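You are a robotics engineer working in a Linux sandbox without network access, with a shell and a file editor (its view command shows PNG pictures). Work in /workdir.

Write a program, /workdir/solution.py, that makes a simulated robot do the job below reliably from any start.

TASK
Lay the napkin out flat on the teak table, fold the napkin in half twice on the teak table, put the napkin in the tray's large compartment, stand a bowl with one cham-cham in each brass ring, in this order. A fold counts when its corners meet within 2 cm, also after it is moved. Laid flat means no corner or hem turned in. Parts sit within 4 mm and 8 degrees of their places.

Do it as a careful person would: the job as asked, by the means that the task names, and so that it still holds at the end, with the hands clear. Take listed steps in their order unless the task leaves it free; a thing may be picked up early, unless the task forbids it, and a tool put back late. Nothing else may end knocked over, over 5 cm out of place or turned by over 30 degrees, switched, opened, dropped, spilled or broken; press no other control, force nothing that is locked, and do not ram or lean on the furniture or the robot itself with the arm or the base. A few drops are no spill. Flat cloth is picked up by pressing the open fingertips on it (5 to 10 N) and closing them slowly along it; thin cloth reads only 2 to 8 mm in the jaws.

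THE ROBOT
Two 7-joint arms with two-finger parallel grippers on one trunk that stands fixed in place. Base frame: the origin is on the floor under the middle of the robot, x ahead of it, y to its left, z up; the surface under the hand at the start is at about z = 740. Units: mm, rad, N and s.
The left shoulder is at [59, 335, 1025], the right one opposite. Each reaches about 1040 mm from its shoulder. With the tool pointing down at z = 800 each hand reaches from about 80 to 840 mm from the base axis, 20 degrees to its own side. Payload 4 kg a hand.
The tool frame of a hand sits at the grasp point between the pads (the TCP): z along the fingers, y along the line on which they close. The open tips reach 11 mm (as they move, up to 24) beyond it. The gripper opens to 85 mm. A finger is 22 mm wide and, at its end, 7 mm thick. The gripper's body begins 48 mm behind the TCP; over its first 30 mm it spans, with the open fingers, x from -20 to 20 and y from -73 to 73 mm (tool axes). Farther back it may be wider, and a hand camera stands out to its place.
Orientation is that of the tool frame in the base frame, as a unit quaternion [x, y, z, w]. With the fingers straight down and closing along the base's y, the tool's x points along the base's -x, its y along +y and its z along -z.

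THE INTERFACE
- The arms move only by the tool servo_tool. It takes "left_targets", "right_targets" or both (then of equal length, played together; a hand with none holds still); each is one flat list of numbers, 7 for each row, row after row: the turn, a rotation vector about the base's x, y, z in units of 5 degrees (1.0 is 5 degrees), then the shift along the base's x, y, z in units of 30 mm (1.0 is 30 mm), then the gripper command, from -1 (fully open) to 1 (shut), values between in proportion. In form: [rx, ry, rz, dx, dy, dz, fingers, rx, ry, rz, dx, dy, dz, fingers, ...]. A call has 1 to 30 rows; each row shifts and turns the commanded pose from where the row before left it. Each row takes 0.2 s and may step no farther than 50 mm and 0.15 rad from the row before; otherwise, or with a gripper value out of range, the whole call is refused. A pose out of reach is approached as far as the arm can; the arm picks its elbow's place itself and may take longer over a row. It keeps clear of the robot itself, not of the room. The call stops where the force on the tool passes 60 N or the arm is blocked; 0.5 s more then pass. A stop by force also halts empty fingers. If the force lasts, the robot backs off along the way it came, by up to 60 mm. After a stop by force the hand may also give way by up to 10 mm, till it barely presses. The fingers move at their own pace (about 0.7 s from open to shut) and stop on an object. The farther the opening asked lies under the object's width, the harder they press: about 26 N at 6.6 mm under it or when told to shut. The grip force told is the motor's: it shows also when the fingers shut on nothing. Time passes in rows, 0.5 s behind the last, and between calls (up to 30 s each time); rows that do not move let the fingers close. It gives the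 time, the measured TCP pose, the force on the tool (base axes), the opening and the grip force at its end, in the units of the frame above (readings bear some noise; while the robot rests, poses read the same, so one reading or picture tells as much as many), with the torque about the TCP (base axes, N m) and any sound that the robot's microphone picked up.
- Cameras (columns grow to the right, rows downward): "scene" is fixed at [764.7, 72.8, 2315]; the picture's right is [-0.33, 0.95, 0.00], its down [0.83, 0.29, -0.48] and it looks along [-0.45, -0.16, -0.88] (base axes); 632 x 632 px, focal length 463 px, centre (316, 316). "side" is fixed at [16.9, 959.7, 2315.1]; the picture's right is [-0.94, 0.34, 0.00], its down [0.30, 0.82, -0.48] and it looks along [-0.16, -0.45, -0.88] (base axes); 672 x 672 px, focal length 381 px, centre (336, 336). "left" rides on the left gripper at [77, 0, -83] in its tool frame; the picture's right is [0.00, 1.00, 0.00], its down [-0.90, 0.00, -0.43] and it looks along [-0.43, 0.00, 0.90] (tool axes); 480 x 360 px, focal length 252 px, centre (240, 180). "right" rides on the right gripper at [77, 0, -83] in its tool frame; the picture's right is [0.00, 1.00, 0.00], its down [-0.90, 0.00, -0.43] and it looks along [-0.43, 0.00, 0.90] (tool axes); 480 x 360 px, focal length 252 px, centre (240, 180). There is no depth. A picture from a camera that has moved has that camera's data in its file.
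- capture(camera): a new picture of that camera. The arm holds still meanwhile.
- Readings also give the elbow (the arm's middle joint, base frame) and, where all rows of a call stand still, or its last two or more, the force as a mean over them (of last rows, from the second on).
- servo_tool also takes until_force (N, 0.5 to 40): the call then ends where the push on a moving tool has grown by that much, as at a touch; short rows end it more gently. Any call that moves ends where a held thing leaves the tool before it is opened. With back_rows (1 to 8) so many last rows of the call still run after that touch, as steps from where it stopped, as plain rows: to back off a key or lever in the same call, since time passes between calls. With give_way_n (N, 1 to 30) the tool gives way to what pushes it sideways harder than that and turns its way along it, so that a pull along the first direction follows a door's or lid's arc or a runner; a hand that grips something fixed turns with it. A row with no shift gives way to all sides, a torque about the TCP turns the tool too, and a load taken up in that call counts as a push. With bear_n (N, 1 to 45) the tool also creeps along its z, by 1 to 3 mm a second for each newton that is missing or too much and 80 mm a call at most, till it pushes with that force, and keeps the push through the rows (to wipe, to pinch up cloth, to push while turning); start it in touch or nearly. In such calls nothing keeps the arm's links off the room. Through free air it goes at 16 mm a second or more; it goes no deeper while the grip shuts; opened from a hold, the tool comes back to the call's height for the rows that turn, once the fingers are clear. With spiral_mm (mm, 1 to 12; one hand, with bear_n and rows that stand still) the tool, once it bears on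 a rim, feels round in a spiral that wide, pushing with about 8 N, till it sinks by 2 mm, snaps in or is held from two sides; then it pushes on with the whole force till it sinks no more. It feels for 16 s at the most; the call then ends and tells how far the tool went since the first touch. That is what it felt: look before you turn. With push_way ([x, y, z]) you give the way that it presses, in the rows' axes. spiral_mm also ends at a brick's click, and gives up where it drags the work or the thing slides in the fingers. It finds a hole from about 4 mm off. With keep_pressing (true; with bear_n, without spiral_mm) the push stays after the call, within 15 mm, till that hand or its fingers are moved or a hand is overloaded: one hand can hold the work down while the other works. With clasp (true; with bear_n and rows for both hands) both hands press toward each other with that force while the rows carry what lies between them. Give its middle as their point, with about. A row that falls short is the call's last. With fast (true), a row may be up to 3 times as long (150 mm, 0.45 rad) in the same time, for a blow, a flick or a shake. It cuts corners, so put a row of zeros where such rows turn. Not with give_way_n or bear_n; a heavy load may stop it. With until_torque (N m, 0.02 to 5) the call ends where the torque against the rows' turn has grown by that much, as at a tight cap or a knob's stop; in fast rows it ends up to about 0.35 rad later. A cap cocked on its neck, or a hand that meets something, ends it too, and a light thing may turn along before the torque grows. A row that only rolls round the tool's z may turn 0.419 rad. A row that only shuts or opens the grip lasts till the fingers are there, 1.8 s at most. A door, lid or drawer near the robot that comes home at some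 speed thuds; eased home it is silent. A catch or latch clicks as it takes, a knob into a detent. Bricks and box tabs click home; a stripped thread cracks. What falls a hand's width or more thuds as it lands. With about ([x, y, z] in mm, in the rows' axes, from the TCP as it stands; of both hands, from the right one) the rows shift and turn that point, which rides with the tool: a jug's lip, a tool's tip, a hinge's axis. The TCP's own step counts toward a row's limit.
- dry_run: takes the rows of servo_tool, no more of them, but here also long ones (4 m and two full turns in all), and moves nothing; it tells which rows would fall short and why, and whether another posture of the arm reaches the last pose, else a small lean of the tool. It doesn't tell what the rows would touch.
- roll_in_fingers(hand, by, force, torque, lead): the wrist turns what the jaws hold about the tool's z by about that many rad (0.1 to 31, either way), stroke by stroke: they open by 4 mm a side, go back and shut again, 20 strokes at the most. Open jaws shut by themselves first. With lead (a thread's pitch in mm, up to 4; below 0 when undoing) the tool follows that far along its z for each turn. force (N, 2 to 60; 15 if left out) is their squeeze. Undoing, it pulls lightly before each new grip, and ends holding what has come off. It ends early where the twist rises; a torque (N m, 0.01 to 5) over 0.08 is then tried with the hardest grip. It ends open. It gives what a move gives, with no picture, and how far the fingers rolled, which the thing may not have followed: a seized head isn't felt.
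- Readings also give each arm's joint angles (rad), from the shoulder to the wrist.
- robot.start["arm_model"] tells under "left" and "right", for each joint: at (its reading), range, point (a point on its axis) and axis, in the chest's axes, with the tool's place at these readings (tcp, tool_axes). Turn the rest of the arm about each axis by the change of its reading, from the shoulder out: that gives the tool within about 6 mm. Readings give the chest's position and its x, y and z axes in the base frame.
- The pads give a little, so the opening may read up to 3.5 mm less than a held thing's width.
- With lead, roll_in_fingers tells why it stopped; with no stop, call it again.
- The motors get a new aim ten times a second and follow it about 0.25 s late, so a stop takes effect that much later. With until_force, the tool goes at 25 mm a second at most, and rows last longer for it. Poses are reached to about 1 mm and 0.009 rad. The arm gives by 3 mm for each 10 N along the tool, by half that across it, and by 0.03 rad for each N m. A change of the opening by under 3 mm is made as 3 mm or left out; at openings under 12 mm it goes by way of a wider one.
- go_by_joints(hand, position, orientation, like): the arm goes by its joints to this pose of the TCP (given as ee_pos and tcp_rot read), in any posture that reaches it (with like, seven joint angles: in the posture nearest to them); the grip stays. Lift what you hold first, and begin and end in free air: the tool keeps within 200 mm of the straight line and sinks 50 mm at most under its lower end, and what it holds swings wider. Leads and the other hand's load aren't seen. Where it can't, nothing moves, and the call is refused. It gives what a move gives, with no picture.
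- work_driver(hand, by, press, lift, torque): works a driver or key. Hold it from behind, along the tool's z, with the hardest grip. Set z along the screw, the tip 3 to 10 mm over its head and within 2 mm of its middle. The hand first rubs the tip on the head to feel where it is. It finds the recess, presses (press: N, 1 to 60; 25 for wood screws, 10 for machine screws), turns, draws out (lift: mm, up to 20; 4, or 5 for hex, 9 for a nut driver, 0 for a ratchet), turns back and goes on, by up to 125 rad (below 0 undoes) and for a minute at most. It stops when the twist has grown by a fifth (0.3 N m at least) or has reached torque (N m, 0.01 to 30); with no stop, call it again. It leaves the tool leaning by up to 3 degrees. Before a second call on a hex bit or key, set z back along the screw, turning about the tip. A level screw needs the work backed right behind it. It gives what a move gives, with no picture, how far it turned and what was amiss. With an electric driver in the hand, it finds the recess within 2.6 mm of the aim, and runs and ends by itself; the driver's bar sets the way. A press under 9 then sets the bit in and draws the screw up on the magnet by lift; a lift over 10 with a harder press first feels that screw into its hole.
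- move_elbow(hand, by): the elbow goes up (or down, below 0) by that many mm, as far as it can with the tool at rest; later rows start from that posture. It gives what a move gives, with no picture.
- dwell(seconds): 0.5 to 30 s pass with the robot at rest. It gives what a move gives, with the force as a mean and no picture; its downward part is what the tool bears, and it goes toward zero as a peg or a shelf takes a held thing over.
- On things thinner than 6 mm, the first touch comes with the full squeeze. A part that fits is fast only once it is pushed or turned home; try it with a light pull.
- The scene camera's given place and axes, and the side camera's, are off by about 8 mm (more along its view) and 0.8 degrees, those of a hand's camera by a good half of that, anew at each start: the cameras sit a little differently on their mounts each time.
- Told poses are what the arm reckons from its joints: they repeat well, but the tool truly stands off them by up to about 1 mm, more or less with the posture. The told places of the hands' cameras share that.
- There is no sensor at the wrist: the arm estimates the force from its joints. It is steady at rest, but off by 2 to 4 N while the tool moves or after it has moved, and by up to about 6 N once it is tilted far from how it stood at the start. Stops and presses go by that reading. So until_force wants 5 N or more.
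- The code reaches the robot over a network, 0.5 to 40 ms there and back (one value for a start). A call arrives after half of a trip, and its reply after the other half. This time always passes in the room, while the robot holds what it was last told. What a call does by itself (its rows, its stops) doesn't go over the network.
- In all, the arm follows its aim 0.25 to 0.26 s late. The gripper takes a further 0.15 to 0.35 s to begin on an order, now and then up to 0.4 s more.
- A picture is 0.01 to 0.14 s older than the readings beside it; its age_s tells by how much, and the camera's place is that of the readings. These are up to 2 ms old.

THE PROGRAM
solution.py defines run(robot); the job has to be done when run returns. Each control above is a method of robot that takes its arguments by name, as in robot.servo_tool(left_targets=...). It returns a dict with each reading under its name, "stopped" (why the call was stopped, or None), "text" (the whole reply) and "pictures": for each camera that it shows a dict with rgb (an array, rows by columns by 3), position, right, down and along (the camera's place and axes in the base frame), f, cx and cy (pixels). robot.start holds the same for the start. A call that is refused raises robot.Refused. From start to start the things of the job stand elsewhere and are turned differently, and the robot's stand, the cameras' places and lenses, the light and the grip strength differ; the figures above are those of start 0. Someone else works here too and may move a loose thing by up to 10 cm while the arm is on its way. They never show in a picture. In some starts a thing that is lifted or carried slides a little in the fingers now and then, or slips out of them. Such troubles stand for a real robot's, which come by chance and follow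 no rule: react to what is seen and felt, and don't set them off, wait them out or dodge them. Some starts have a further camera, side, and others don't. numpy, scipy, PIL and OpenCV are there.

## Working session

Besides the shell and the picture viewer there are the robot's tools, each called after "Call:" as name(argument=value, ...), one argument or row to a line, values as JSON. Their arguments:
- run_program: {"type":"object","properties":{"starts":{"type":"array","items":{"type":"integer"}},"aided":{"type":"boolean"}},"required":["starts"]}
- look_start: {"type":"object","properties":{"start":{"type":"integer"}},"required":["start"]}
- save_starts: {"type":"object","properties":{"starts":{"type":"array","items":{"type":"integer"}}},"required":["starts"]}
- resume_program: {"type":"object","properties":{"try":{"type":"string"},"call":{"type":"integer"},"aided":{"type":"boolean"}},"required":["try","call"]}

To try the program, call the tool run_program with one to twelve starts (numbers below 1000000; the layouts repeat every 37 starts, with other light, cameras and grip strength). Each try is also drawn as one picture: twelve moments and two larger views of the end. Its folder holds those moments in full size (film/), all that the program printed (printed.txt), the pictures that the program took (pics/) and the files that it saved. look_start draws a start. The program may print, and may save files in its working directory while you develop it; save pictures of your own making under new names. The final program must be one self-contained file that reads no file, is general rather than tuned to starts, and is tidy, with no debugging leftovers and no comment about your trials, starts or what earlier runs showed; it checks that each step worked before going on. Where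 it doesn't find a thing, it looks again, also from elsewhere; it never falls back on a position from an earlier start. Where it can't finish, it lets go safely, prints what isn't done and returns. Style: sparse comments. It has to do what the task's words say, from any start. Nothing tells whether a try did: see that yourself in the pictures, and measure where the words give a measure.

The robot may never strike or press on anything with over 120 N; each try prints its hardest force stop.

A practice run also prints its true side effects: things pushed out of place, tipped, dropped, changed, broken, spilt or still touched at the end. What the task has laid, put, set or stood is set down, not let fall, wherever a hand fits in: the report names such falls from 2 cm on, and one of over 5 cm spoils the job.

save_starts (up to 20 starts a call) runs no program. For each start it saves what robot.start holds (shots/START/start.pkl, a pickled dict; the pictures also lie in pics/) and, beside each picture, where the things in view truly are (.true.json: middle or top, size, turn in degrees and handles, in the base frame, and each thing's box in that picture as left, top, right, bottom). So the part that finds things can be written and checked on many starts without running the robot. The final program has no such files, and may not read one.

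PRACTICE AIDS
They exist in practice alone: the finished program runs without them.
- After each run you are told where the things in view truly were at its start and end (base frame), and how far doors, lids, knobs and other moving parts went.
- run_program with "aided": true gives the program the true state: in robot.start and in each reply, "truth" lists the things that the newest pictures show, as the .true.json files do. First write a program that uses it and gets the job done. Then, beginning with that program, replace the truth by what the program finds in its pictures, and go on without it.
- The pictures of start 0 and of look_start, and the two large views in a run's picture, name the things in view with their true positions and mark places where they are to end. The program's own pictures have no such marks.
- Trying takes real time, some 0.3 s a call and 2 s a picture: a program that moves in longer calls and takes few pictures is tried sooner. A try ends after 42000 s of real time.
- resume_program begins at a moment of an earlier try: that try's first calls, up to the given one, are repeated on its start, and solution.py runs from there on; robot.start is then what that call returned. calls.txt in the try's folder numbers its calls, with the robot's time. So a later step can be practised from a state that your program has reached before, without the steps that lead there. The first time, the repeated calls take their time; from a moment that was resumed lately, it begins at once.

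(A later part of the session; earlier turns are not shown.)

```bash
cd /workdir && cat dev/p2.py dev/p3.py
```

```text
# ---------------------------------------------------------------- arms

def pose(xy, z, yaw, width, lean=(0, 0)):
    """Place of the fingertips, turn about the vertical, lean of the fingers toward x and y (degrees), and opening."""
    return np.array([xy[0], xy[1], z, yaw, lean[0], lean[1], width], float)


def changed(p, shift=(0, 0), z=None, width=None):
    return pose(p[:2] + shift, p[2] if z is None else z, p[3], p[6] if width is None else width, p[4:6])


def tool_frame(p):
    turn = Rotation.from_rotvec(np.radians([p[5], -p[4], 0])) * Rotation.from_euler('z', p[3], degrees=True) * DOWN
    beyond = np.sqrt(57 ** 2 - (p[6] / 2 - 6.3) ** 2) - 32.7
    return p[:3] - beyond * turn.apply([0, 0, 1]), turn


def posture(hand, p):
    """Joint angles for a pose with the elbow up, or None where the pose is out of easy reach."""
    tcp, turn = tool_frame(p)
    fingers = turn.apply([0, 0, 1])
    wrist = tcp - WRIST * fingers - SHOULDER[hand]
    span = norm(wrist)
    if not 265 < span < 716:
        return None
    upper = np.arccos(wrist[2] / span) - np.arccos((UPPER_ARM ** 2 + span ** 2 - FOREARM ** 2) / (2 * UPPER_ARM * span))
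    elbow = np.arccos((span ** 2 - UPPER_ARM ** 2 - FOREARM ** 2) / (2 * UPPER_ARM * FOREARM))
    bend = np.arccos(np.clip(np.append(np.sin(upper + elbow) * unit(wrist[:2]), np.cos(upper + elbow)) @ fingers, -1, 1))
    if bend > np.radians(107):
        return None
    swing, roll = SIDE[hand] * np.radians([heading(wrist), p[3] - heading(wrist)])
    return np.array([-swing, upper, 0, elbow, 0, bend, np.pi - roll])


def reaches(hand, p):
    return posture(hand, p) is not None


def leaned(hand, p, along=None, most=66):
    """The pose with the least extra lean that brings it into reach."""
    along = unit(p[:2] - SHOULDER[hand][:2]) if along is None else along
    for lean in sorted(range(-most, most + 1, 2), key=abs):
        tried = pose(p, p[2], p[3], p[6], p[4:6] + lean * along)
        if reaches(hand, tried):
            return tried
    raise Trouble(f'a place is out of the {hand} hand\'s reach')


def yaws(hand, xy, yaw, period):
    """All turns of that kind that the wrist can take at this place."""
    outward = heading(np.asarray(xy[:2]) - SHOULDER[hand][:2])
    return [turn for turn in yaw % period + np.arange(-720, 720, period) if 12 < SIDE[hand] * (turn - outward) < 348]


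def nearest(values, to):
    return min(values, key=lambda value: norm(value - to))


def view(hand, at, distance, yaw):
    """An open hand whose camera has this point in the clear part of its picture, as steeply as the arm allows."""
    outward = unit(at[:2] - SHOULDER[hand][:2])
    for lean in sorted(range(-30, 67, 3), key=abs):
        p = pose((0, 0), 0, yaw, OPEN, lean * outward - 10 * way(yaw))
        tcp, turn = tool_frame(p)
        p[:3] = at - turn.apply(CAMERA_AT + distance * np.array([-0.174, 0, 0.985])) - tcp
        if reaches(hand, p):
            return p
    raise Trouble(f'the {hand} camera cannot get a place into view')


def gap_between(first, second):
    """Room between two upright hands, each taken as discs for its wrist, camera and knuckles."""
    radii = np.array([54, 42, 25, 25])
    discs = [p[:2] + np.array([(0, 0), -77 * way(p[3]), 38 * way(p[3] + 90), 38 * way(p[3] - 90)]) for p in (first, second)]
    return (np.linalg.norm(discs[0][:, None] - discs[1], axis=-1) - radii - radii[:, None]).min()


class Arms:
    """Both arms, moved through poses. A leg maps hands to poses; it may also give a step (mm) and a least count of rows."""

    def __init__(self, robot):
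        self.robot, self.reading = robot, dict(robot.start)
        self.offsets = {hand: mount_offset(robot.start['pictures'][hand]) for hand in HANDS}
        self.pose = {hand: self.measured(hand, OPEN) for hand in HANDS}

    def measured(self, hand, width):
        turn, tcp = Rotation.from_quat(self.reading[hand + '_tcp_rot']), np.array(self.reading[hand + '_ee_pos'])
        fingers = turn.apply([0, 0, 1])
        p = pose((0, 0), 0, 0, width, np.degrees(np.arccos(np.clip(-fingers[2], -1, 1))) * unit(fingers[:2]))
        origin, unturned = tool_frame(p)
        yaw = np.degrees((turn * unturned.inv()).as_rotvec() @ -fingers)
        rough = heading(tcp - WRIST * fingers - SHOULDER[hand])
        rough += SIDE[hand] * (180 - np.degrees(self.reading[hand + '_joint angles'][6]))
        p[:4] = *(tcp - origin), yaw + 360 * round((rough - yaw) / 360)
        return p

    def width(self, hand):
        return self.reading[hand + '_grip_width']

    def force(self, hand):
        return np.array(self.reading[hand + '_ft_force'])

    def look(self, hand, past_fingers=False):
        return Shot(self.robot.capture(camera=hand)['pictures'][hand], self.offsets[hand], past_fingers)

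    def move(self, *legs, rest=0):
        hands = [hand for hand in HANDS if any(hand in leg for leg in legs)]
        path = [{hand: self.pose[hand] for hand in hands}]
        for leg in legs:
            start = path[-1]
            change = {hand: leg.get(hand, start[hand]) - start[hand] for hand in hands}
            shift = max(norm(tool_frame(start[hand] + change[hand])[0] - tool_frame(start[hand])[0]) for hand in hands)
            turn = max(abs(change[hand][3]) + norm(change[hand][4:6]) for hand in hands)
            count = int(np.ceil(max(leg.get('rows', 1), shift / leg.get('step', 44), turn / 8.4)))
            path += [{hand: start[hand] + change[hand] * (k + 1) / count for hand in hands} for k in range(count)]
        path += path[-1:] * rest
        for first in range(0, len(path) - 1, 30):
            self.play(path[first:first + 31])

    def play(self, path):
        rows = {}
        for hand in path[0]:
            frames = [tool_frame(poses[hand]) for poses in path]
            rows[hand + '_targets'] = [
                float(value) for (here, turn), (there, new_turn), poses in zip(frames, frames[1:], path[1:])
                for value in (*(new_turn * turn.inv()).as_rotvec(degrees=True) / 5, *(there - here) / 30,
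                              np.clip(1 - 2 * poses[hand][6] / OPEN, -1, 1))]
        self.follow(path[-1], self.robot.servo_tool, **rows)

    def follow(self, targets, control, **arguments):
        try:
            self.reading.update(control(**arguments))
        except self.robot.Refused as refusal:
            raise Trouble(f'a move was refused: {refusal}') from None
        short = any(norm(tool_frame(p)[0] - self.reading[hand + '_ee_pos']) > 12 for hand, p in targets.items())
        if short or self.reading['stopped'] or 'out of reach' in self.reading['text']:
            self.pose.update({hand: self.measured(hand, p[6]) for hand, p in targets.items()})
            raise Trouble(self.reading['stopped'] or 'a hand fell short')
        self.pose.update(targets)

    def route(self, start, targets):
        """Legs along straight lines, leaning where the way leaves easy reach."""
        count = 1 + int(max(norm(p[:3] - start[hand][:3]) for hand, p in targets.items()) / 130)
        return [{hand: leaned(hand, start[hand] + (p - start[hand]) * (k + 1) / count) for hand, p in targets.items()}
                for k in range(count)]

    def travel(self, targets):
        """Takes empty hands over all that is on the table. A hand with no target steps aside."""
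        targets = {hand: targets.get(hand, pose((300, 620 * SIDE[hand]), 1030, 100 * SIDE[hand], OPEN)) for hand in HANDS}

        def high(poses):
            return {hand: leaned(hand, changed(p, z=max(p[2], CLEAR))) for hand, p in poses.items()}

        if min(p[2] for p in self.pose.values()) < CLEAR - 1:
            self.move(high(self.pose))
        above = high(targets)
        try:
            self.move(*self.route(self.pose, above), rest=1)
            astray = [hand for hand in HANDS if abs(self.reading[hand + '_joint angles'][2]) > 1.5]
        except Trouble:
            astray = sorted(HANDS, key=lambda hand: SIDE[hand] * (self.pose[hand][1] - above[hand][1]))
        for hand in astray:
            tcp, turn = tool_frame(above[hand])
            self.follow({hand: above[hand]}, self.robot.go_by_joints, hand=hand, position=tcp.tolist(),
                        orientation=turn.as_quat().tolist(), like=posture(hand, above[hand]).tolist())
        if astray or min(p[2] for p in targets.values()) < CLEAR:
            self.move(targets, rest=2)


# ---------------------------------------------------------------- the table

class Scene:
    """What was last seen on the teak table."""

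    def __init__(self, arms):
        self.arms = arms
        self.table = self.tray = self.plate = self.napkin = None
        self.bowls, self.shots, self.serving = [], [], False

    def look_pair(self, centre, spread, distance):
        self.arms.travel({hand: view(hand, np.array([centre[0], centre[1] + spread * side, TABLE]), distance, 90 * side)
                          for hand, side in SIDE.items()})
        return [self.arms.look(hand) for hand in HANDS]

    def look_at(self, hand, at, distance, yaw=None):
        """A plan of the level of this point, from a camera above it."""
        if yaw is None:
            yaw = nearest(yaws(hand, at, self.arms.pose[hand][3], 10), self.arms.pose[hand][3])
        self.arms.travel({hand: view(hand, at, distance, yaw)})
        return Plan([self.arms.look(hand)], at[2], at, 0.5 * distance, distance / 300)

    def look_wide(self, centre):
        self.shots += self.look_pair((np.clip(centre[0] - 60, 450, 640), np.clip(centre[1], -280, 330)), 300, 500)

    def find_top(self):
        """Looks down from above the table's middle, as far as that is known, until the middle stays where it is."""
        first = [Shot(self.arms.robot.start['pictures'][hand], self.arms.offsets[hand]) for hand in HANDS]
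        aim = None
        for blind in ((600, 0), (600, -250), (600, 300), (450, 0)):
            self.table = find_table(Plan(self.shots + first, TABLE, (600, 0), (500, 900), 4))
            centre = blind if self.table is None else self.table.mean(0)
            if aim is not None and norm(np.subtract(centre, aim)) < 90:
                return
            aim = centre
            self.look_wide(aim)
        if self.table is None:
            raise Trouble('the teak table cannot be found')

    def survey(self):
        self.shots = []
        for shift in ((0, 0), (-120, 50), (120, -50)):
            if self.table is None:
                self.find_top()
            else:
                self.look_wide(self.table.mean(0) + shift)
            near = self.table.mean(0) - (70, 0) + shift if self.napkin is None or any(shift) else self.napkin
            self.shots += self.look_pair(near, 95, 340)
            missing = self.take_stock()
            if not missing:
                return
        raise Trouble(f'{missing} cannot be found')

    def take_stock(self):
        """Finds the things in the survey's shots; tells what is missing."""
        area = self.table.mean(0), (self.table[1] - self.table[0]) / 2 + 30, 1.5
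        plan = Plan(self.shots, TRAY_RIM, *area)
        tray, plates = find_tray(plan, inside(self.table, plan.xy, 20)), find_dishes(plan, PLATE_RADIUS, inside(self.table, plan.xy, 30))
        if tray is None or not plates:
            return 'the tray' if plates else 'the plate'
        self.tray, self.plate = tray, plates[0]
        plan = Plan(self.shots, TABLE + BOWL_HEIGHT, *area)
        bowls = find_dishes(plan, BOWL_RADIUS, inside(self.table, plan.xy, 15) & ~plan.within(self.plate, 90))
        bowls = [bowl for bowl in bowls if self.serving or not inside(tray, bowl)]
        if len(bowls) < 2:
            return 'a bowl'
        self.bowls = bowls[:2]
        plan = Plan(self.shots, CLOTH, *area)
        try:
            self.napkin = Cloth(plan, self.off_dishes(plan)).centre
        except Trouble:
            return 'the napkin'

    def dishes(self):
        return [(self.plate, PLATE_RADIUS)] + [(bowl, BOWL_RADIUS) for bowl in self.bowls]

    def off_dishes(self, plan):
        return np.all([inside(self.table, plan.xy, -20)] + [~plan.within(c, radius + 6) for c, radius in self.dishes()], 0)

    def look_at_napkin(self, shots=None):
        for distance in (340, 340, 440, 520):
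            shots = shots or self.look_pair(self.napkin, 0.28 * distance, distance)
            plan = Plan(shots, CLOTH, self.napkin, 260, 1.0)
            cloth = Cloth(plan, self.off_dishes(plan))
            self.napkin, shots = cloth.centre, None
            if cloth.whole:
                break
        return cloth

    def floor(self, xy):
        if inside(self.tray, xy):
            return TRAY_FLOOR
        return PLATE_FLOOR if norm(xy - self.plate) < PLATE_RADIUS - 10 else TABLE

    def free_spot(self, bowl, hands, near, leftmost=-np.inf):
        """The free place nearest to a point where these hands can stand and take this bowl."""
        spots = np.mgrid[tuple(slice(low + 65, high - 65, 10) for low, high in self.table.T)].reshape(2, -1).T
        good = ~inside(self.tray, spots, -70) & (spots[:, 1] > leftmost)
        others = [dish for dish in self.dishes() if norm(dish[0] - bowl) > 30]
        for centre, radius in others + ([] if inside(self.tray, self.napkin) else [(self.napkin, 130)]):
            good &= np.linalg.norm(spots - centre, axis=1) > radius + BOWL_RADIUS + 25
        for hand in hands:
            good &= abs(np.linalg.norm(spots - SHOULDER[hand][:2], axis=1) - 485) < 205
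        if not good.any():
            raise Trouble('there is no free place for a bowl')
        return nearest(spots[good], near)


def inside(box, xy, margin=0):
    return ((xy > box[0] + margin) & (xy < box[1] - margin)).all(-1)


def nearer_hand(xy):
    return 'left' if xy[1] > 0 else 'right'


# ---------------------------------------------------------------- bowls and sweets

class Server:
    """Moves the dishes and the cham-chams."""

    def __init__(self, scene):
        self.scene, self.arms = scene, scene.arms
        self.rings, self.taken_from = [], {}

    def find_bowl(self, hand, index, yaw=None):
        """Looks into a bowl and notes its place; tells how many cham-chams it holds."""
        bowls = self.scene.bowls
        for distance in (210, 380, 210):
            rim = self.scene.floor(bowls[index]) + BOWL_HEIGHT
            plan = self.scene.look_at(hand, np.append(bowls[index], rim), distance, yaw)
            found = find_dishes(plan, BOWL_RADIUS, ~plan.within(bowls[1 - index], 50) & ~plan.within(self.scene.plate, 70))
            if found:
                moved, bowls[index] = norm(found[0] - bowls[index]), found[0]
                if moved < 25 and distance < 300:
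                    plan = Plan(plan.shots, rim - 14, found[0], 60, 0.8)
                    return len(find_sweets(plan, plan.within(found[0], 19)))
        raise Trouble('a bowl is not where it was')

    def find_loose_sweet(self):
        """The hand for a cham-cham that is in no bowl, its centre and its heading."""
        scene = self.scene

        def loose(plan):
            allowed = [inside(scene.table, plan.xy)] + [~plan.within(bowl, BOWL_RADIUS + 8) for bowl in scene.bowls]
            return find_sweets(plan, np.all(allowed, 0))

        def places():
            yield scene.plate
            scene.survey()
            plan = Plan(scene.shots, TABLE + 12, scene.table.mean(0), (scene.table[1] - scene.table[0]) / 2, 1.5)
            yield from (centre for centre, _ in loose(plan))
            yield from (scene.plate, *scene.bowls, (scene.plate + np.mean(scene.bowls, 0)) / 2)

        for place in places():
            hand = nearer_hand(place + (0, 100))
            for distance in (270, 190, 190):
                found = loose(scene.look_at(hand, np.append(place, scene.floor(place) + SWEET_HEIGHT / 2), distance))
                if not found:
                    break
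                centre, along = min(found, key=lambda sweet: norm(sweet[0] - place))
                if distance < 200 and norm(centre - place) < 15:
                    return hand, centre, along
                place = centre
        raise Trouble('no loose cham-cham can be found')

    def take(self, hand, grip, squeezed, thickness):
        """Comes down round a thing, grips it and lifts it just clear of the dishes."""
        arms = self.arms
        above = leaned(hand, changed(grip, z=TABLE + 65))
        arms.move({hand: above}, {hand: changed(grip, z=grip[2] + 22), 'step': 22}, {hand: grip, 'step': 11})
        self.taken_from[hand] = grip
        arms.move({hand: changed(grip, width=squeezed), 'rows': 3}, rest=2)
        if abs(arms.width(hand) - thickness) > 4:
            raise Trouble('the grip missed')
        lift = TABLE + CARRY - self.scene.floor(grip[:2])
        arms.move({hand: changed(grip, z=grip[2] + lift, width=squeezed), 'step': 14})

    def carry(self, hand, to):
        arms = self.arms
        thickness = arms.width(hand)
        arms.move(*(dict(leg, step=32) for leg in arms.route(arms.pose, {hand: to})), rest=2)
        if arms.width(hand) < thickness - 2:
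            raise Trouble('a thing has slipped out')

    def set_down(self, hand, at):
        held = self.arms.pose[hand][6]
        self.arms.move({hand: changed(at, z=at[2] + 7, width=held), 'step': 14},
                       {hand: changed(at, width=held), 'step': 4}, rest=2)
        self.taken_from.pop(hand, None)
        self.arms.move({hand: at, 'rows': 3}, {}, {hand: changed(at, z=at[2] + 30), 'step': 15})

    def put_back(self):
        """Returns whatever a hand still holds to where it came from."""
        for hand, grip in list(self.taken_from.items()):
            del self.taken_from[hand]
            held = self.arms.pose[hand]
            if self.arms.width(hand) > held[6] + 1.5:
                height = grip[2] + TABLE + CARRY - self.scene.floor(grip[:2])
                self.arms.move({hand: changed(held, z=height), 'step': 14})
                self.carry(hand, changed(grip, z=height, width=held[6]))
                self.set_down(hand, grip)

    def fill(self, index):
        """Sees to it that a bowl holds a cham-cham."""
        scene, arms = self.scene, self.arms
        if self.find_bowl(nearer_hand(scene.bowls[index]), index):
            return
        hand, centre, along = self.find_loose_sweet()
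        bowl = scene.bowls[index]
        yaw = nearest(yaws(hand, centre, along, 180), arms.pose[hand][3])
        grip = leaned(hand, pose(centre, scene.floor(centre) + 5, yaw, 40), most=16)
        arms.travel({hand: changed(grip, z=CLEAR)})
        self.take(hand, grip, SWEET_WIDTH - 3, SWEET_WIDTH)
        yaw = nearest(yaws(hand, bowl, yaw, 10), yaw)
        self.carry(hand, leaned(hand, changed(arms.pose[hand], bowl + 45 * way(yaw) - centre) + (0, 0, 0, yaw - grip[3], 0, 0, 0)))
        plan = Plan([arms.look(hand)], scene.floor(bowl) + BOWL_HEIGHT, bowl, 90, 0.8)
        found = find_dishes(plan, BOWL_RADIUS, plan.within(bowl, 40))
        if not found:
            raise Trouble('a bowl is not where it was')
        scene.bowls[index] = found[0]
        down = leaned(hand, pose(found[0], scene.floor(bowl) + 9.5, yaw, 34), most=16)
        self.carry(hand, changed(down, z=arms.pose[hand][2], width=arms.pose[hand][6]))
        self.set_down(hand, down)
        if not self.find_bowl(hand, index):
            raise Trouble('the cham-cham is not in the bowl')

    def bowl_grips(self, hand, index, goal):
        """Poses for taking a bowl and for standing it at the goal, leaning alike so that it stays level."""
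        scene = self.scene
        others = [dish for k, dish in enumerate(scene.dishes()) if k != index + 1]

        def options(place, lean):
            for yaw in yaws(hand, place, 0, 15):
                grip = pose(place, scene.floor(place) + 15, yaw, OPEN, lean * way(yaw))
                fingers = [place + side * 46 * way(yaw + 90) for side in (1, -1)]
                free = all(norm(finger - centre) > radius + 13 for finger in fingers for centre, radius in others)
                across = not inside(scene.tray, place) or abs(way(yaw)[0]) > 0.6
                if free and across and reaches(hand, grip) and reaches(hand, changed(grip, z=grip[2] + CARRY)):
                    yield grip

        for lean in sorted(range(-15, 16, 3), key=abs):
            pairs = list(itertools.product(options(scene.bowls[index], lean), options(goal, lean)))
            if pairs:
                return min(pairs, key=lambda pair: abs(pair[0][3] - pair[1][3]) + 0.3 * abs(pair[1][3] - 160 * SIDE[hand]))

    def move_bowl(self, hand, index, goal, ring=None):
        scene, arms = self.scene, self.arms
        grips = self.bowl_grips(hand, index, goal)
        if grips:
            sweets = self.find_bowl(hand, index, grips[0][3])
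            grips = self.bowl_grips(hand, index, goal)
        if not grips:
            raise Trouble('a bowl cannot be gripped')
        grip, down = grips
        arms.travel({hand: changed(grip, z=CLEAR)})
        self.take(hand, grip, 68, 2 * BOWL_RADIUS)
        held = changed(down, z=arms.pose[hand][2], width=68)
        if ring is not None:
            self.carry(hand, leaned(hand, changed(held, 50 * way(held[3]))))
            found = find_rings(Plan([arms.look(hand)], RING_TOP, goal, 85, 0.5))
            if not found or norm(nearest(found, goal) - goal) > 30:
                raise Trouble('a ring is not where it was')
            goal = self.rings[ring] = nearest(found, goal)
        self.carry(hand, changed(held, goal - held[:2]))
        plan = Plan([arms.look(hand, past_fingers=True)], TABLE + CARRY + BOWL_HEIGHT, goal, 60, 0.5)
        seen = plan.peaks(plan.ovals(BOWL_RADIUS, BOWL_RADIUS)[0] * plan.within(goal, 16), 0.3, 50)
        slide = ((seen[0] - goal) @ way(held[3])) * way(held[3]) if seen else 0
        self.set_down(hand, changed(down, goal - slide - down[:2]))
        scene.bowls[index] = goal
        if self.find_bowl(hand, index, down[3]) < sweets:
            raise Trouble('a cham-cham has left its bowl')

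    def find_places(self):
        """Notes the rings; one that a bowl hides is taken to be where it was, unless the tray has moved."""
        scene = self.scene
        middle = np.array([scene.tray[0, 0] + 55, scene.tray[:, 1].mean(), RING_TOP])
        hand = nearer_hand(middle)
        for yaw in (90, 270, 180):
            self.arms.travel({hand: view(hand, middle, 300, yaw * SIDE[hand])})
            rings = find_rings(Plan([self.arms.look(hand)], RING_TOP, middle, (110, 130), 0.6))
            for bowl in scene.bowls:
                if inside(scene.tray, bowl) and all(norm(bowl - ring) > 50 for ring in rings):
                    rings.append(nearest([ring for ring in self.rings if norm(ring - bowl) < 25] or [bowl], bowl))
            if len(rings) == 2:
                self.rings = sorted(rings, key=lambda ring: ring[1])
                return
        raise Trouble('the rings cannot be found')

    def stand(self, index, ring):
        """Takes a bowl to a ring, by way of the table where no hand reaches both, until it sits in its middle."""
        scene = self.scene
        for _ in range(4):
            bowl, goal = scene.bowls[index], self.rings[ring]
            hands = [hand for hand in (nearer_hand(goal), OTHER[nearer_hand(goal)]) if self.bowl_grips(hand, index, goal)]
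            if not hands:
                self.move_bowl(nearer_hand(bowl), index, scene.free_spot(bowl, HANDS, (bowl + goal) / 2))
                continue
            self.move_bowl(hands[0], index, goal, ring)
            if norm(scene.bowls[index] - self.rings[ring]) < 3.2:
                return
        raise Trouble('a bowl does not sit in its ring')

    def serve(self):
        scene = self.scene
        scene.survey()
        for index in (0, 1):
            self.fill(index)
        self.find_places()
        scene.serving = True
        order = min(((0, 1), (1, 0)), key=lambda order: sum(
            np.sqrt(norm(scene.bowls[index] - ring)) for index, ring in zip(order, self.rings)))
        for ring, index in enumerate(order):
            if norm(scene.bowls[index] - self.rings[ring]) > 3.2:
                self.stand(index, ring)
        for ring, index in enumerate(order):
            sweets = self.find_bowl(nearer_hand(self.rings[ring]), index)
            if sweets != 1 or norm(scene.bowls[index] - self.rings[ring]) > 6:
                raise Trouble('a ring is not served')

    def push_plate(self, by):
        """Slides the plate to the left with shut fingers."""
        hand = 'left'
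        plan = self.scene.look_at(hand, np.append(self.scene.plate, PLATE_RIM), 300, 180)
        found = find_dishes(plan, PLATE_RADIUS)
        if not found or norm(found[0] - self.scene.plate) > 15:
            raise Trouble('the plate is not where it was')
        start = leaned(hand, pose(found[0] - (0, PLATE_RADIUS + 17), TABLE + 7, 180, 0))
        end = leaned(hand, changed(start, (0, by + 9)))
        self.arms.travel({hand: changed(start, z=CLEAR)})
        self.arms.move({hand: changed(start, z=TABLE + 35)}, {hand: start, 'step': 14}, {hand: end, 'step': 5}, {},
                       {hand: changed(end, (0, -8)), 'step': 8})
        self.scene.plate = found[0] + (0, by)
```

```bash
cd /workdir && cat dev/p4.py dev/tail.py dev/x3.py dev/x5.py
```

```text
# ---------------------------------------------------------------- the napkin

def raised(poses, by, width=None, **pace):
    return dict({hand: changed(p, z=p[2] + by, width=width) for hand, p in poses.items()}, **pace)


def holding(grips, turn):
    half = norm(grips['left'][:2] - grips['right'][:2]) / 2 if len(grips) == 2 else 0
    return Hold({hand: grip[3] + turn for hand, grip in grips.items()}, half)


class Hold:
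    """The hands that hold the napkin, side by side and moved as one."""

    def __init__(self, yaw, half=0.0):
        self.yaw, self.half = yaw, half

    def at(self, xy, height, width=0, step=30):
        leg = {'step': step}
        for hand, yaw in self.yaw.items():
            place = np.asarray(xy) + (0, SIDE[hand] * self.half)
            leg[hand] = leaned(hand, pose(place, CLOTH + height, nearest(yaws(hand, place, yaw, 5), yaw), width))
        return leg

    def wider(self, by):
        return Hold(self.yaw, self.half + by)

    def laying(self, end, ahead, hanging, drag, low):
        """Legs that brush the hanging edge on to the table and lay the rest after it, ending low over the end."""
        curve = ((0, 1.1), (0.2, 0.92), (0.42, 0.78), (0.64, 0.58), (0.83, 0.35), (0.95, 0.16), (1, 0))
        return [self.at(end - (1 - done) * (hanging + drag) * ahead, max(height * hanging, low), step=25 if done < 0.9 else 14)
                for done, height in curve]


class Folder:
    """Spreads, folds and stows the napkin."""

    def __init__(self, scene, server):
        self.scene, self.arms, self.server = scene, scene.arms, server
        self.pushed, self.tried = 0.0, []

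    @property
    def front(self):
        """Where the near hem of the flat napkin is to lie."""
        return max(self.scene.table[0, 0] + 35, min(300, self.scene.table[1, 0] - 470))

    def in_the_way(self, centre, radius):
        """How far a dish has to go to the left to leave a lane for the napkin beside the tray."""
        beside = self.front - 40 - radius < centre[0] < self.front + NAPKIN + 60 + radius
        return beside * max(0.0, self.scene.tray[1, 1] + LANE - (centre[1] - radius))

    @property
    def lane(self):
        return self.scene.tray[1, 1] + (LANE - max(self.in_the_way(*dish) for dish in self.scene.dishes())) / 2

    def clear_lane(self):
        """Tells whether anything had to be moved."""
        scene, moved = self.scene, False
        for index, bowl in enumerate(scene.bowls):
            if self.in_the_way(bowl, BOWL_RADIUS) > 12:
                hand = nearer_hand(bowl + (0, 200))
                spot = scene.free_spot(bowl, [hand], bowl, scene.tray[1, 1] + LANE + BOWL_RADIUS)
                self.server.move_bowl(hand, index, spot)
                moved = True
        by = min(self.in_the_way(scene.plate, PLATE_RADIUS), 40 - self.pushed)
        if by > 12:
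            self.server.push_plate(by)
            self.pushed, moved = self.pushed + by, True
        return moved

    def press(self, grips, force):
        """Sets the fingertips on the cloth; gives the poses at which they bear with this force."""
        arms = self.arms
        pressed = {hand: changed(grip, z=grip[2] - 0.33 * force) for hand, grip in grips.items()}
        arms.travel({hand: leaned(hand, changed(grip, z=CLEAR)) for hand, grip in grips.items()})
        arms.move(raised(pressed, 28), rest=2)
        unloaded = {hand: arms.force(hand)[2] for hand in grips}
        arms.move(raised(pressed, 6, step=12), pressed, rest=2)
        for hand in grips:
            missing = force - (arms.force(hand)[2] - unloaded[hand])
            pressed[hand] = changed(pressed[hand], z=pressed[hand][2] - np.clip(0.3 * missing, -4, 2) * (abs(missing) > 2.5))
        return pressed

    def pinch(self, grips, shifts=None):
        """Presses the open fingertips on the cloth and closes them along it. With shifts, the hands move as they close."""
        arms, pressed = self.arms, self.press(grips, PRESS)
        opening = max(grip[6] for grip in grips.values())
        legs = [{hand: changed(p, done * shifts[hand] if shifts else 0, width=(1 - done) * opening) for hand, p in pressed.items()}
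                for done in np.linspace(0, 1, int(opening / 6.5) + 1)]
        arms.move(*legs, rest=2)
        for _ in range(3):
            if max(arms.width(hand) for hand in grips) > 3.2:
                arms.move(legs[-1], rest=2)
        if min(arms.width(hand) for hand in grips) < 1.2:
            raise Trouble('the pinch missed the cloth')
        arms.move(raised(legs[-1], 25, step=9))

    def hems(self, cloth):
        """Pairs of tips for the two hands, those most like the ends of the near hem first."""
        pairs = []
        for first, second in itertools.permutations(cloth.corners, 2):
            chord, arc = first.place - second.place, (second.index - first.index) % len(cloth.outline)
            if 110 < norm(chord) < NAPKIN + 25 and chord[1] > 0.2 * norm(chord):
                cost = abs(arc - NAPKIN) / 150 + 0.8 * (1 - unit(chord)[1]) + 0.001 * (first.place + second.place)[0]
                cost -= sum(tip.square + max(tip.pattern, 0) for tip in (first, second))
                cost += 0.4 * sum(norm(tip.place - place) < 15 for tip in (first, second) for place in self.tried)
                pairs.append((cost, {'left': first, 'right': second}))
        return [tips for _, tips in sorted(pairs, key=lambda pair: pair[0])]

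    def corner_grips(self, tips):
        """Pinches that close along the hem between two tips, or None where the hands cannot make them."""
        grips = {}
        for hand, tip in tips.items():
            across = wrapped(heading(tip.inward) + 45 * SIDE[hand])
            spot = tip.place + 14 * way(across) + FIRST_STRIPE * way(across - 90 * SIDE[hand])
            yaw = across + 180 * SIDE[hand]
            if not any(abs(turn - yaw) < 1 for turn in yaws(hand, spot, yaw, 360)):
                return None
            try:
                grips[hand] = leaned(hand, pose(spot, CLOTH, yaw, PINCH), way(yaw), 14)
            except Trouble:
                return None
        return grips if gap_between(*grips.values()) > 50 else None

    def pull_apart(self, tips):
        """Slides two tips apart under shut fingers until the hem between them lies straight."""
        spots = {hand: tip.place + 14 * tip.inward for hand, tip in tips.items()}
        along = unit(unit(spots['left'] - spots['right']) + (0, PULL_TURN))
        middle = np.mean(list(spots.values()), 0) + PULL_OUT * left_of(along)
        half = (NAPKIN / 2 - 12) * along
        middle = np.array([max(middle[0], self.scene.table[0, 0] + 40 + abs(half[0])),
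                           np.clip(middle[1], self.lane - 150 + half[1], self.lane + 150 - half[1])])
        starts, ends = {}, {}
        for hand, tip in tips.items():
            turn = wrapped(heading(along) - 90 - 45 * SIDE[hand] - heading(tip.inward))
            end = middle + SIDE[hand] * half
            yaw = nearest(yaws(hand, end, heading(tip.inward) + turn + 90, 180), 210 * SIDE[hand])
            starts[hand] = leaned(hand, pose(spots[hand], CLOTH, nearest(yaws(hand, spots[hand], yaw - turn, 5), yaw - turn), 0), most=14)
            ends[hand] = leaned(hand, pose(end, CLOTH, yaw, 0), most=14)
        pressed = self.press(starts, 6)
        ends = {hand: changed(ends[hand], z=pressed[hand][2]) for hand in HANDS}
        self.arms.move(pressed, dict(ends, step=9), {}, raised(ends, 30, step=15))

    def stretch(self, hold, xy, height):
        """Takes the hands apart until the cloth between them is just taut."""
        pulls = []
        while hold.half < NAPKIN / 2 - 8 and all(self.arms.width(hand) > 0.5 for hand in HANDS):
            hold.half += 4
            self.arms.move(hold.at(xy, height))
            pulls.append((self.arms.force('right')[1] - self.arms.force('left')[1]) / 2)
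            tension = pulls[-1] - min(1.8, np.median(pulls[:-1] or [1.8]))
            if tension > 2.3:
                hold.half -= (tension - 0.6) / 1.2
                return

    def spread(self, tips, toward_robot):
        """Hangs the napkin up by two tips and lays it out."""
        grips = self.corner_grips(tips)
        if grips is None:
            raise Trouble('the corners cannot be pinched')
        self.pinch(grips, shifts={hand: PINCH / 2 * way(grip[3] + 90 * SIDE[hand]) for hand, grip in grips.items()})
        held = [self.arms.pose[hand][:2] for hand in HANDS]
        hold = Hold({hand: 180 * side for hand, side in SIDE.items()}, np.clip(norm(held[0] - held[1]) / 2 - 6, 70, 93))
        ahead, hanging = way(180 * toward_robot), NAPKIN - 25
        end = np.array([self.front + (14 if toward_robot else NAPKIN), self.lane])
        start = end - (hanging + LAY_DRAG) * ahead
        here = np.mean(held, 0)
        self.arms.move(hold.at((here[0] + 0.3 * (start[0] - here[0]), self.lane), 150), hold.at(start, NAPKIN + 20, step=36))
        self.stretch(hold, start, NAPKIN + 20)
        self.arms.move(*hold.laying(end, ahead, hanging, LAY_DRAG, 14))
        if not toward_robot:
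            self.arms.move(dict(hold.at(end, 14, 42), rows=4), {}, {}, hold.at(end, 60, 42))
            return
        self.arms.move(hold.at(end, -DIP, step=7), {},
                       *(hold.wider(width / 2).at(end, -DIP, width) for width in range(7, 43, 7)), {}, {},
                       hold.wider(21 + PULL).at(end, -DIP, 42, step=4), {}, hold.wider(21 + PULL).at(end, 60, 42))

    def toss(self, cloth):
        """Lifts the napkin by one tip and draws it out, so that it lies in a new way."""
        tips = sorted(cloth.corners, key=lambda tip: any(norm(tip.place - place) < 15 for place in self.tried) - tip.square)
        for tip, hand in itertools.product(tips, (nearer_hand(cloth.centre), OTHER[nearer_hand(cloth.centre)])):
            for _, grip in sorted(self.tip_grips(cloth, hand, tip), key=lambda option: abs(option[0])):
                self.tried = [tip.place] + self.tried[:3]
                self.pinch({hand: grip})
                return self.draw_out({hand: grip})
        raise Trouble('the napkin offers no place to pinch')

    def draw_out(self, grips):
        hold, end = holding(grips, 0), np.array([self.front + 300, self.lane])
        if len(grips) == 2:
            hold.half = min(hold.half, NAPKIN / 2 - 20)
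        self.arms.move(hold.at(end - (250, 0), 200), *hold.laying(end, way(0), 330, -50, 14))
        self.arms.move(hold.at(end, 14, 40), {}, {}, hold.at(end + (20, 0), 60, 40))

    def let_go(self):
        """Lays down cloth that a hand still holds."""
        grips = {hand: p for hand, p in self.arms.pose.items() if p[6] < 1 and self.arms.width(hand) > 0.5}
        if grips and min(p[2] for p in grips.values()) > CLOTH + 40:
            others = [hand for hand in HANDS if hand not in grips]
            for hand in others:
                self.arms.move({hand: leaned(hand, changed(self.arms.pose[hand], (0, 200 * SIDE[hand]), CLEAR + 150, OPEN))})
            self.draw_out(grips)

    def lay_flat(self):
        for _ in range(10):
            self.scene.survey()
            cloth = self.scene.look_at_napkin(None if self.clear_lane() else self.scene.shots[-2:])
            if cloth.lies_flat() and abs(cloth.centre[1] - self.lane) < 40 and abs(cloth.skew()) < 20:
                if cloth.centre[0] < self.front + NAPKIN / 2 + 50:
                    return cloth
            try:
                self.spread(cloth)
            except Trouble as trouble:
                recover(self, trouble)
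        raise Trouble('the napkin does not lie flat')

    def fold(self, grips, turn, end, ahead, hanging):
        """Lifts the napkin by its middle line, so that the halves hang together, and lays them down."""
        self.pinch(grips)
        hold = holding(grips, turn)
        here = np.mean([grip[:2] for grip in grips.values()], 0)
        self.arms.move(hold.at(here, hanging + 22, step=20), hold.at(end - (hanging + FOLD_DRAG) * ahead, hanging + 22, step=20),
                       *hold.laying(end, ahead, hanging, FOLD_DRAG, 14))
        self.arms.move(dict(hold.at(end + 12 * ahead, 14, 24), rows=2), {}, {}, hold.at(end + 43 * ahead, 13, 24, step=12),
                       hold.at(end + 43 * ahead, 60, 24))

    def fold_first(self, cloth):
        near_right, far_right, far_left, near_left = cloth.quadrangle()
        along = unit(far_right + far_left - near_right - near_left)
        middles = {'left': (near_left + far_left) / 2, 'right': (near_right + far_right) / 2}
        grips = {}
        for hand, side in SIDE.items():
            yaw = heading(along) + 90 * side
            grips[hand] = leaned(hand, pose(middles[hand] - 15 * way(yaw) + FIRST_BIAS * along, CLOTH, yaw, 46), way(yaw), 12)
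        self.fold(grips, -heading(along), np.array([max(self.compartment[0] - 70, self.front), self.lane]), way(180), 132)

    def single_grip(self, spot, closing, width, goal):
        """A pinch, for the hand that best reaches both it and the goal."""
        hand = min(HANDS, key=lambda hand: max(norm(place - SHOULDER[hand][:2]) for place in (spot, goal)))
        yaw = nearest(yaws(hand, spot, heading(closing) + 90, 180), 180 * SIDE[hand])
        return {hand: leaned(hand, pose(spot, CLOTH + 1, yaw, width), way(yaw), 20)}

    def fold_second(self, cloth):
        """Pinches near the first crease, where the upper layer takes the lower one along."""
        corners = cloth.quadrangle()
        ahead = unit(corners[:2].sum(0) - corners[2:].sum(0))
        spot = corners[::3].mean(0) + SECOND_IN * left_of(ahead) + SECOND_BIAS * ahead
        end = np.array([self.compartment[0] - 77 + SECOND_IN, self.scene.tray[1, 1] + 70])
        self.fold(self.single_grip(spot, ahead, PINCH, end), SECOND_TURN - 90 - heading(ahead), end, way(-90), 165)

    @property
    def compartment(self):
        low, high = self.scene.tray
        return np.array([high[0] - (high[1] - low[1]) / 2, (low[1] + high[1]) / 2])

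    def stow(self, cloth):
        """Draws the folded napkin by its crease over the rim and into the large compartment."""
        corners = cloth.quadrangle()
        ahead, crease = unit(corners[:2].sum(0) - corners[2:].sum(0)), unit(corners[1] - corners[0])
        end = self.compartment + (STOW_AT - 77, -70)
        spot = corners[0] + STOW_AT * crease
        if STOW_WAY == 'along':
            grips = self.single_grip(spot + STOW_IN * left_of(crease), crease, PINCH, end)
            self.pinch(grips)
        else:
            grips = self.single_grip(spot + 12 * left_of(crease), left_of(crease), 40, end)
            grips = {hand: grip + (0, 0, -0.5, 0, *(7 * left_of(crease)), 0) for hand, grip in grips.items()}
            self.pinch(grips, {hand: 20 * left_of(crease) for hand in grips})
            end += (0, 20)
        hold = holding(grips, -heading(crease))
        entry = np.array([end[0], self.scene.tray[1, 1]])
        self.arms.move(hold.at(entry, 42, step=12), hold.at(end + (0, 40), 36, step=16), hold.at(end, 14, step=10))
        if STOW_WAY == 'along':
            self.arms.move(hold.at(end, 8, step=5), dict(hold.at(end, 8, 46), rows=6), {}, {}, hold.at(end, 70, 46))
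        else:
            self.arms.move(dict(hold.at(end - (0, 10), 14, 24), rows=2), {}, {}, hold.at(end - (0, 24), 20, 24, step=8),
                           hold.at(end - (0, 40), 26, 24, step=8), hold.at(end - (0, 40), 70, 24))

    def fold_and_stow(self):
        scene = self.scene
        self.fold_first(self.lay_flat())
        cloth = scene.look_at_napkin()
        self.fold_second(cloth)
        cloth = scene.look_at_napkin()
        self.stow(cloth)
        scene.napkin = self.compartment
        cloth = scene.look_at_napkin()


def recover(folder, trouble):
    """Sets down what the hands hold, opens them and takes them up."""
    print('Trying again:', trouble)
    arms = folder.arms
    for step in (folder.server.put_back, folder.let_go):
        with contextlib.suppress(Trouble):
            step()
    for hand in HANDS:
        with contextlib.suppress(Trouble):
            p = arms.pose[hand]
            arms.move({hand: changed(p, z=p[2] + 3, width=min(OPEN, max(p[6], arms.width(hand) + 12, 34))), 'rows': 2}, rest=2)


def run(robot):
    scene = Scene(Arms(robot))
    server = Server(scene)
    folder = Folder(scene, server)
    folder.fold_and_stow()
    server.serve()


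# ======== practice only
import os, pickle, time, traceback, functools
np.set_printoptions(precision=1, suppress=True, linewidth=200)
LOG = open('log.txt', 'w', buffering=1)
RUN, START = int(os.path.basename(os.getcwd()).split('_')[0]), int(os.getcwd().split('start')[-1].split('_')[0])
D = dict(n=0, depth=0, calls=0, truth={}, step='', t=0, scene=None)
def log(*a): print(' ' * D['depth'] + ' '.join(str(x) for x in a), file=LOG)
def meet(q):
    q = np.array(q); return [round(norm(q[i] - q[j])) for i, j in ((0, 1), (1, 2), (2, 3), (3, 0), (0, 2), (1, 3))]
class Proxy:
    def __init__(s, r): s.r = r; s.start = r.start; s.Refused = r.Refused
    def __getattr__(s, name):
        def call(**kw):
            D['calls'] += 1; rep = getattr(s.r, name)(**kw); D['t'] = rep.get('time', D['t'])
            if name == 'capture':
                h = kw['camera']; f = f"cap_{D['n']:03d}_{h}_{D['step']}.pkl"; D['n'] += 1
                pickle.dump(dict(D['arms'].reading, **rep, offsets=D['arms'].offsets), open(f, 'wb'))
                for t in rep.get('truth', []): D['truth'][t['name']] = [u for u in rep['truth'] if u['name'] == t['name']]
                log(f"#{D['calls']}", f)
            else:
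                hs = [h for h in HANDS if h + '_targets' in kw or kw.get('hand') == h]
                odd = [l[:200] for l in rep['text'].split('\n') if 'out of reach' in l or 'sound' in l or 'heard' in l]
                log(f"#{D['calls']}", name[:5], rep['time'], *(f"{h[0]} {np.array(rep[h + '_ee_pos'])} F{np.array(rep[h + '_ft_force'])} w{rep[h + '_grip_width']}/{rep[h + '_grip_force']}" for h in hs), rep['stopped'] or '', odd or '')
            return rep
        return call
def traced(cls, *names):
    for name in names:
        def wrap(f, name=name):
            @functools.wraps(f)
            def g(s, *a, **k):
                if name in ('spread', 'fold_first', 'fold_second', 'stow', 'serve') and D['scene']:
                    save = dict(offsets=D['arms'].offsets, pose=D['arms'].pose, **{x: getattr(D['scene'], x) for x in ('table', 'tray', 'plate', 'bowls', 'napkin')})
                    pickle.dump(save, open(f"state_{D['calls']}_{name}.pkl", 'wb'))
                log('>', name, *[x for x in a if isinstance(x, (str, int, float, dict, np.ndarray)) and 'Corner' not in str(x)]); D['depth'] += 1; old = D['step']; D['step'] = name
                try: r = f(s, *a, **k)
                except Trouble as e: log('TROUBLE', e); raise
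                finally: D['depth'] -= 1; D['step'] = old
                T = D['truth']
                if name == 'look_at_napkin':
                    log('= cloth', r.centre, 'area %.3f' % (r.area / NAPKIN ** 2), r.whole, 'flat', r.lies_flat(), 'quad', r.quadrangle().round().astype(int).tolist(), [(k.place.round().astype(int).tolist(), round(float(k.square), 2), round(float(k.pattern), 2)) for k in r.corners])
                    if 'napkin' in T: t = T['napkin'][0]; log('= TRUE', np.array(t['own_corners']).astype(int).tolist(), t['lies_open'], t['top_z'], 'meet', meet(t['own_corners']))
                    D['looks'] = D.get('looks', 0) + 1
                    pickle.dump(dict(rgb=r.plan.rgb.astype('u1'), origin=r.plan.origin, outline=r.outline, corners=[(k.place, k.square, k.pattern) for k in r.corners], truth=T.get('napkin'), after=D.get('last', '') + D.get('tag', '')), open(f"cloth_{D['looks']:02d}.pkl", 'wb'))
                elif name == 'survey':
                    log('= table', s.table.ravel(), 'tray', s.tray.ravel(), 'plate', s.plate, 'bowls', *s.bowls, 'napkin', s.napkin)
                    log('= TRUE', {n: [t['centre'][:2] for t in T.get(n, [])] for n in ('teal tray', 'sweets plate', 'steel katori bowl')})
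                elif name == 'find_bowl': log('= bowl', s.scene.bowls[a[1]], r, 'rings', *s.rings, 'TRUE', [t['centre'] for t in T.get('steel katori bowl', [])])
                elif r is not None and name != 'lay_flat': log('=', r)
                if name in ('spread', 'pull_apart', 'toss', 'fold_first', 'fold_second', 'stow'): D['last'] = name
                return r
            return g
        setattr(cls, name, wrap(getattr(cls, name)))
traced(Scene, 'survey', 'look_at_napkin')
traced(Server, 'find_bowl', 'find_loose_sweet', 'fill', 'move_bowl', 'find_places', 'stand', 'serve', 'push_plate', 'put_back')
traced(Folder, 'pinch', 'pull_apart', 'corner_grips', 'stretch', 'spread', 'toss', 'let_go', 'fold_first', 'fold_second', 'stow')
_arms, _scene = Arms.__init__, Scene.__init__
def _a(s, robot): D['arms'] = s; _arms(s, robot)
def _s(s, arms): D['scene'] = s; _scene(s, arms)
Arms.__init__, Scene.__init__ = _a, _s
_run = run
def run(robot):
    t = time.time()
    try: globals().get('trial', _run)(Proxy(robot))
    except Exception as e: log(traceback.format_exc()); print('EXC', repr(e))
    log('real', round(time.time() - t))
def trial(robot):
    scene = Scene(Arms(robot)); server = Server(scene); f = Folder(scene, server)
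    scene.survey()
    cloth = scene.look_at_napkin(None if f.clear_lane() else scene.shots[-2:])
    f.pull_apart(f.hems(cloth)[0]); cloth = scene.look_at_napkin()
    for k in range(4):
        tips = f.hems(cloth)[0]; log('tips', [t.place for t in tips.values()])
        chord = norm(tips['left'].place - tips['right'].place)
        toward = all(t.clean for t in tips.values()) and chord > 288
        if k and chord < 300 and D['last'] != 'pull_apart': f.pull_apart(tips)
        else: D['tag'] = ' near' if toward else ' far'; f.spread(tips, toward)
        scene.napkin = np.array([f.front + 155, f.lane]); cloth = scene.look_at_napkin(); D['tag'] = ''
        if cloth.lies_flat():
            f.lay_flat = lambda: cloth
            return f.fold_and_stow()
def trial(robot):
    global STOW_WAY, STOW_IN, STOW_AT, SECOND_IN
    scene, f = resumed(robot); arms = scene.arms
    V = (RUN - 25) % 4; D['tag'] = f' V{V}'
    STOW_WAY, STOW_IN, STOW_AT, SECOND_IN = [('along', 7, 77, 42), ('across', 0, 60, 47), ('along', 7, 34, 36), ('across', 0, 30, 42)][V]
    f.fold_second(scene.look_at_napkin())
    _p = f.pinch
    f.pinch = lambda g, *a: (_p(g, *a), arms.look(list(g)[0]))
    f.stow(scene.look_at_napkin()); scene.napkin = f.compartment; scene.look_at_napkin()
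```

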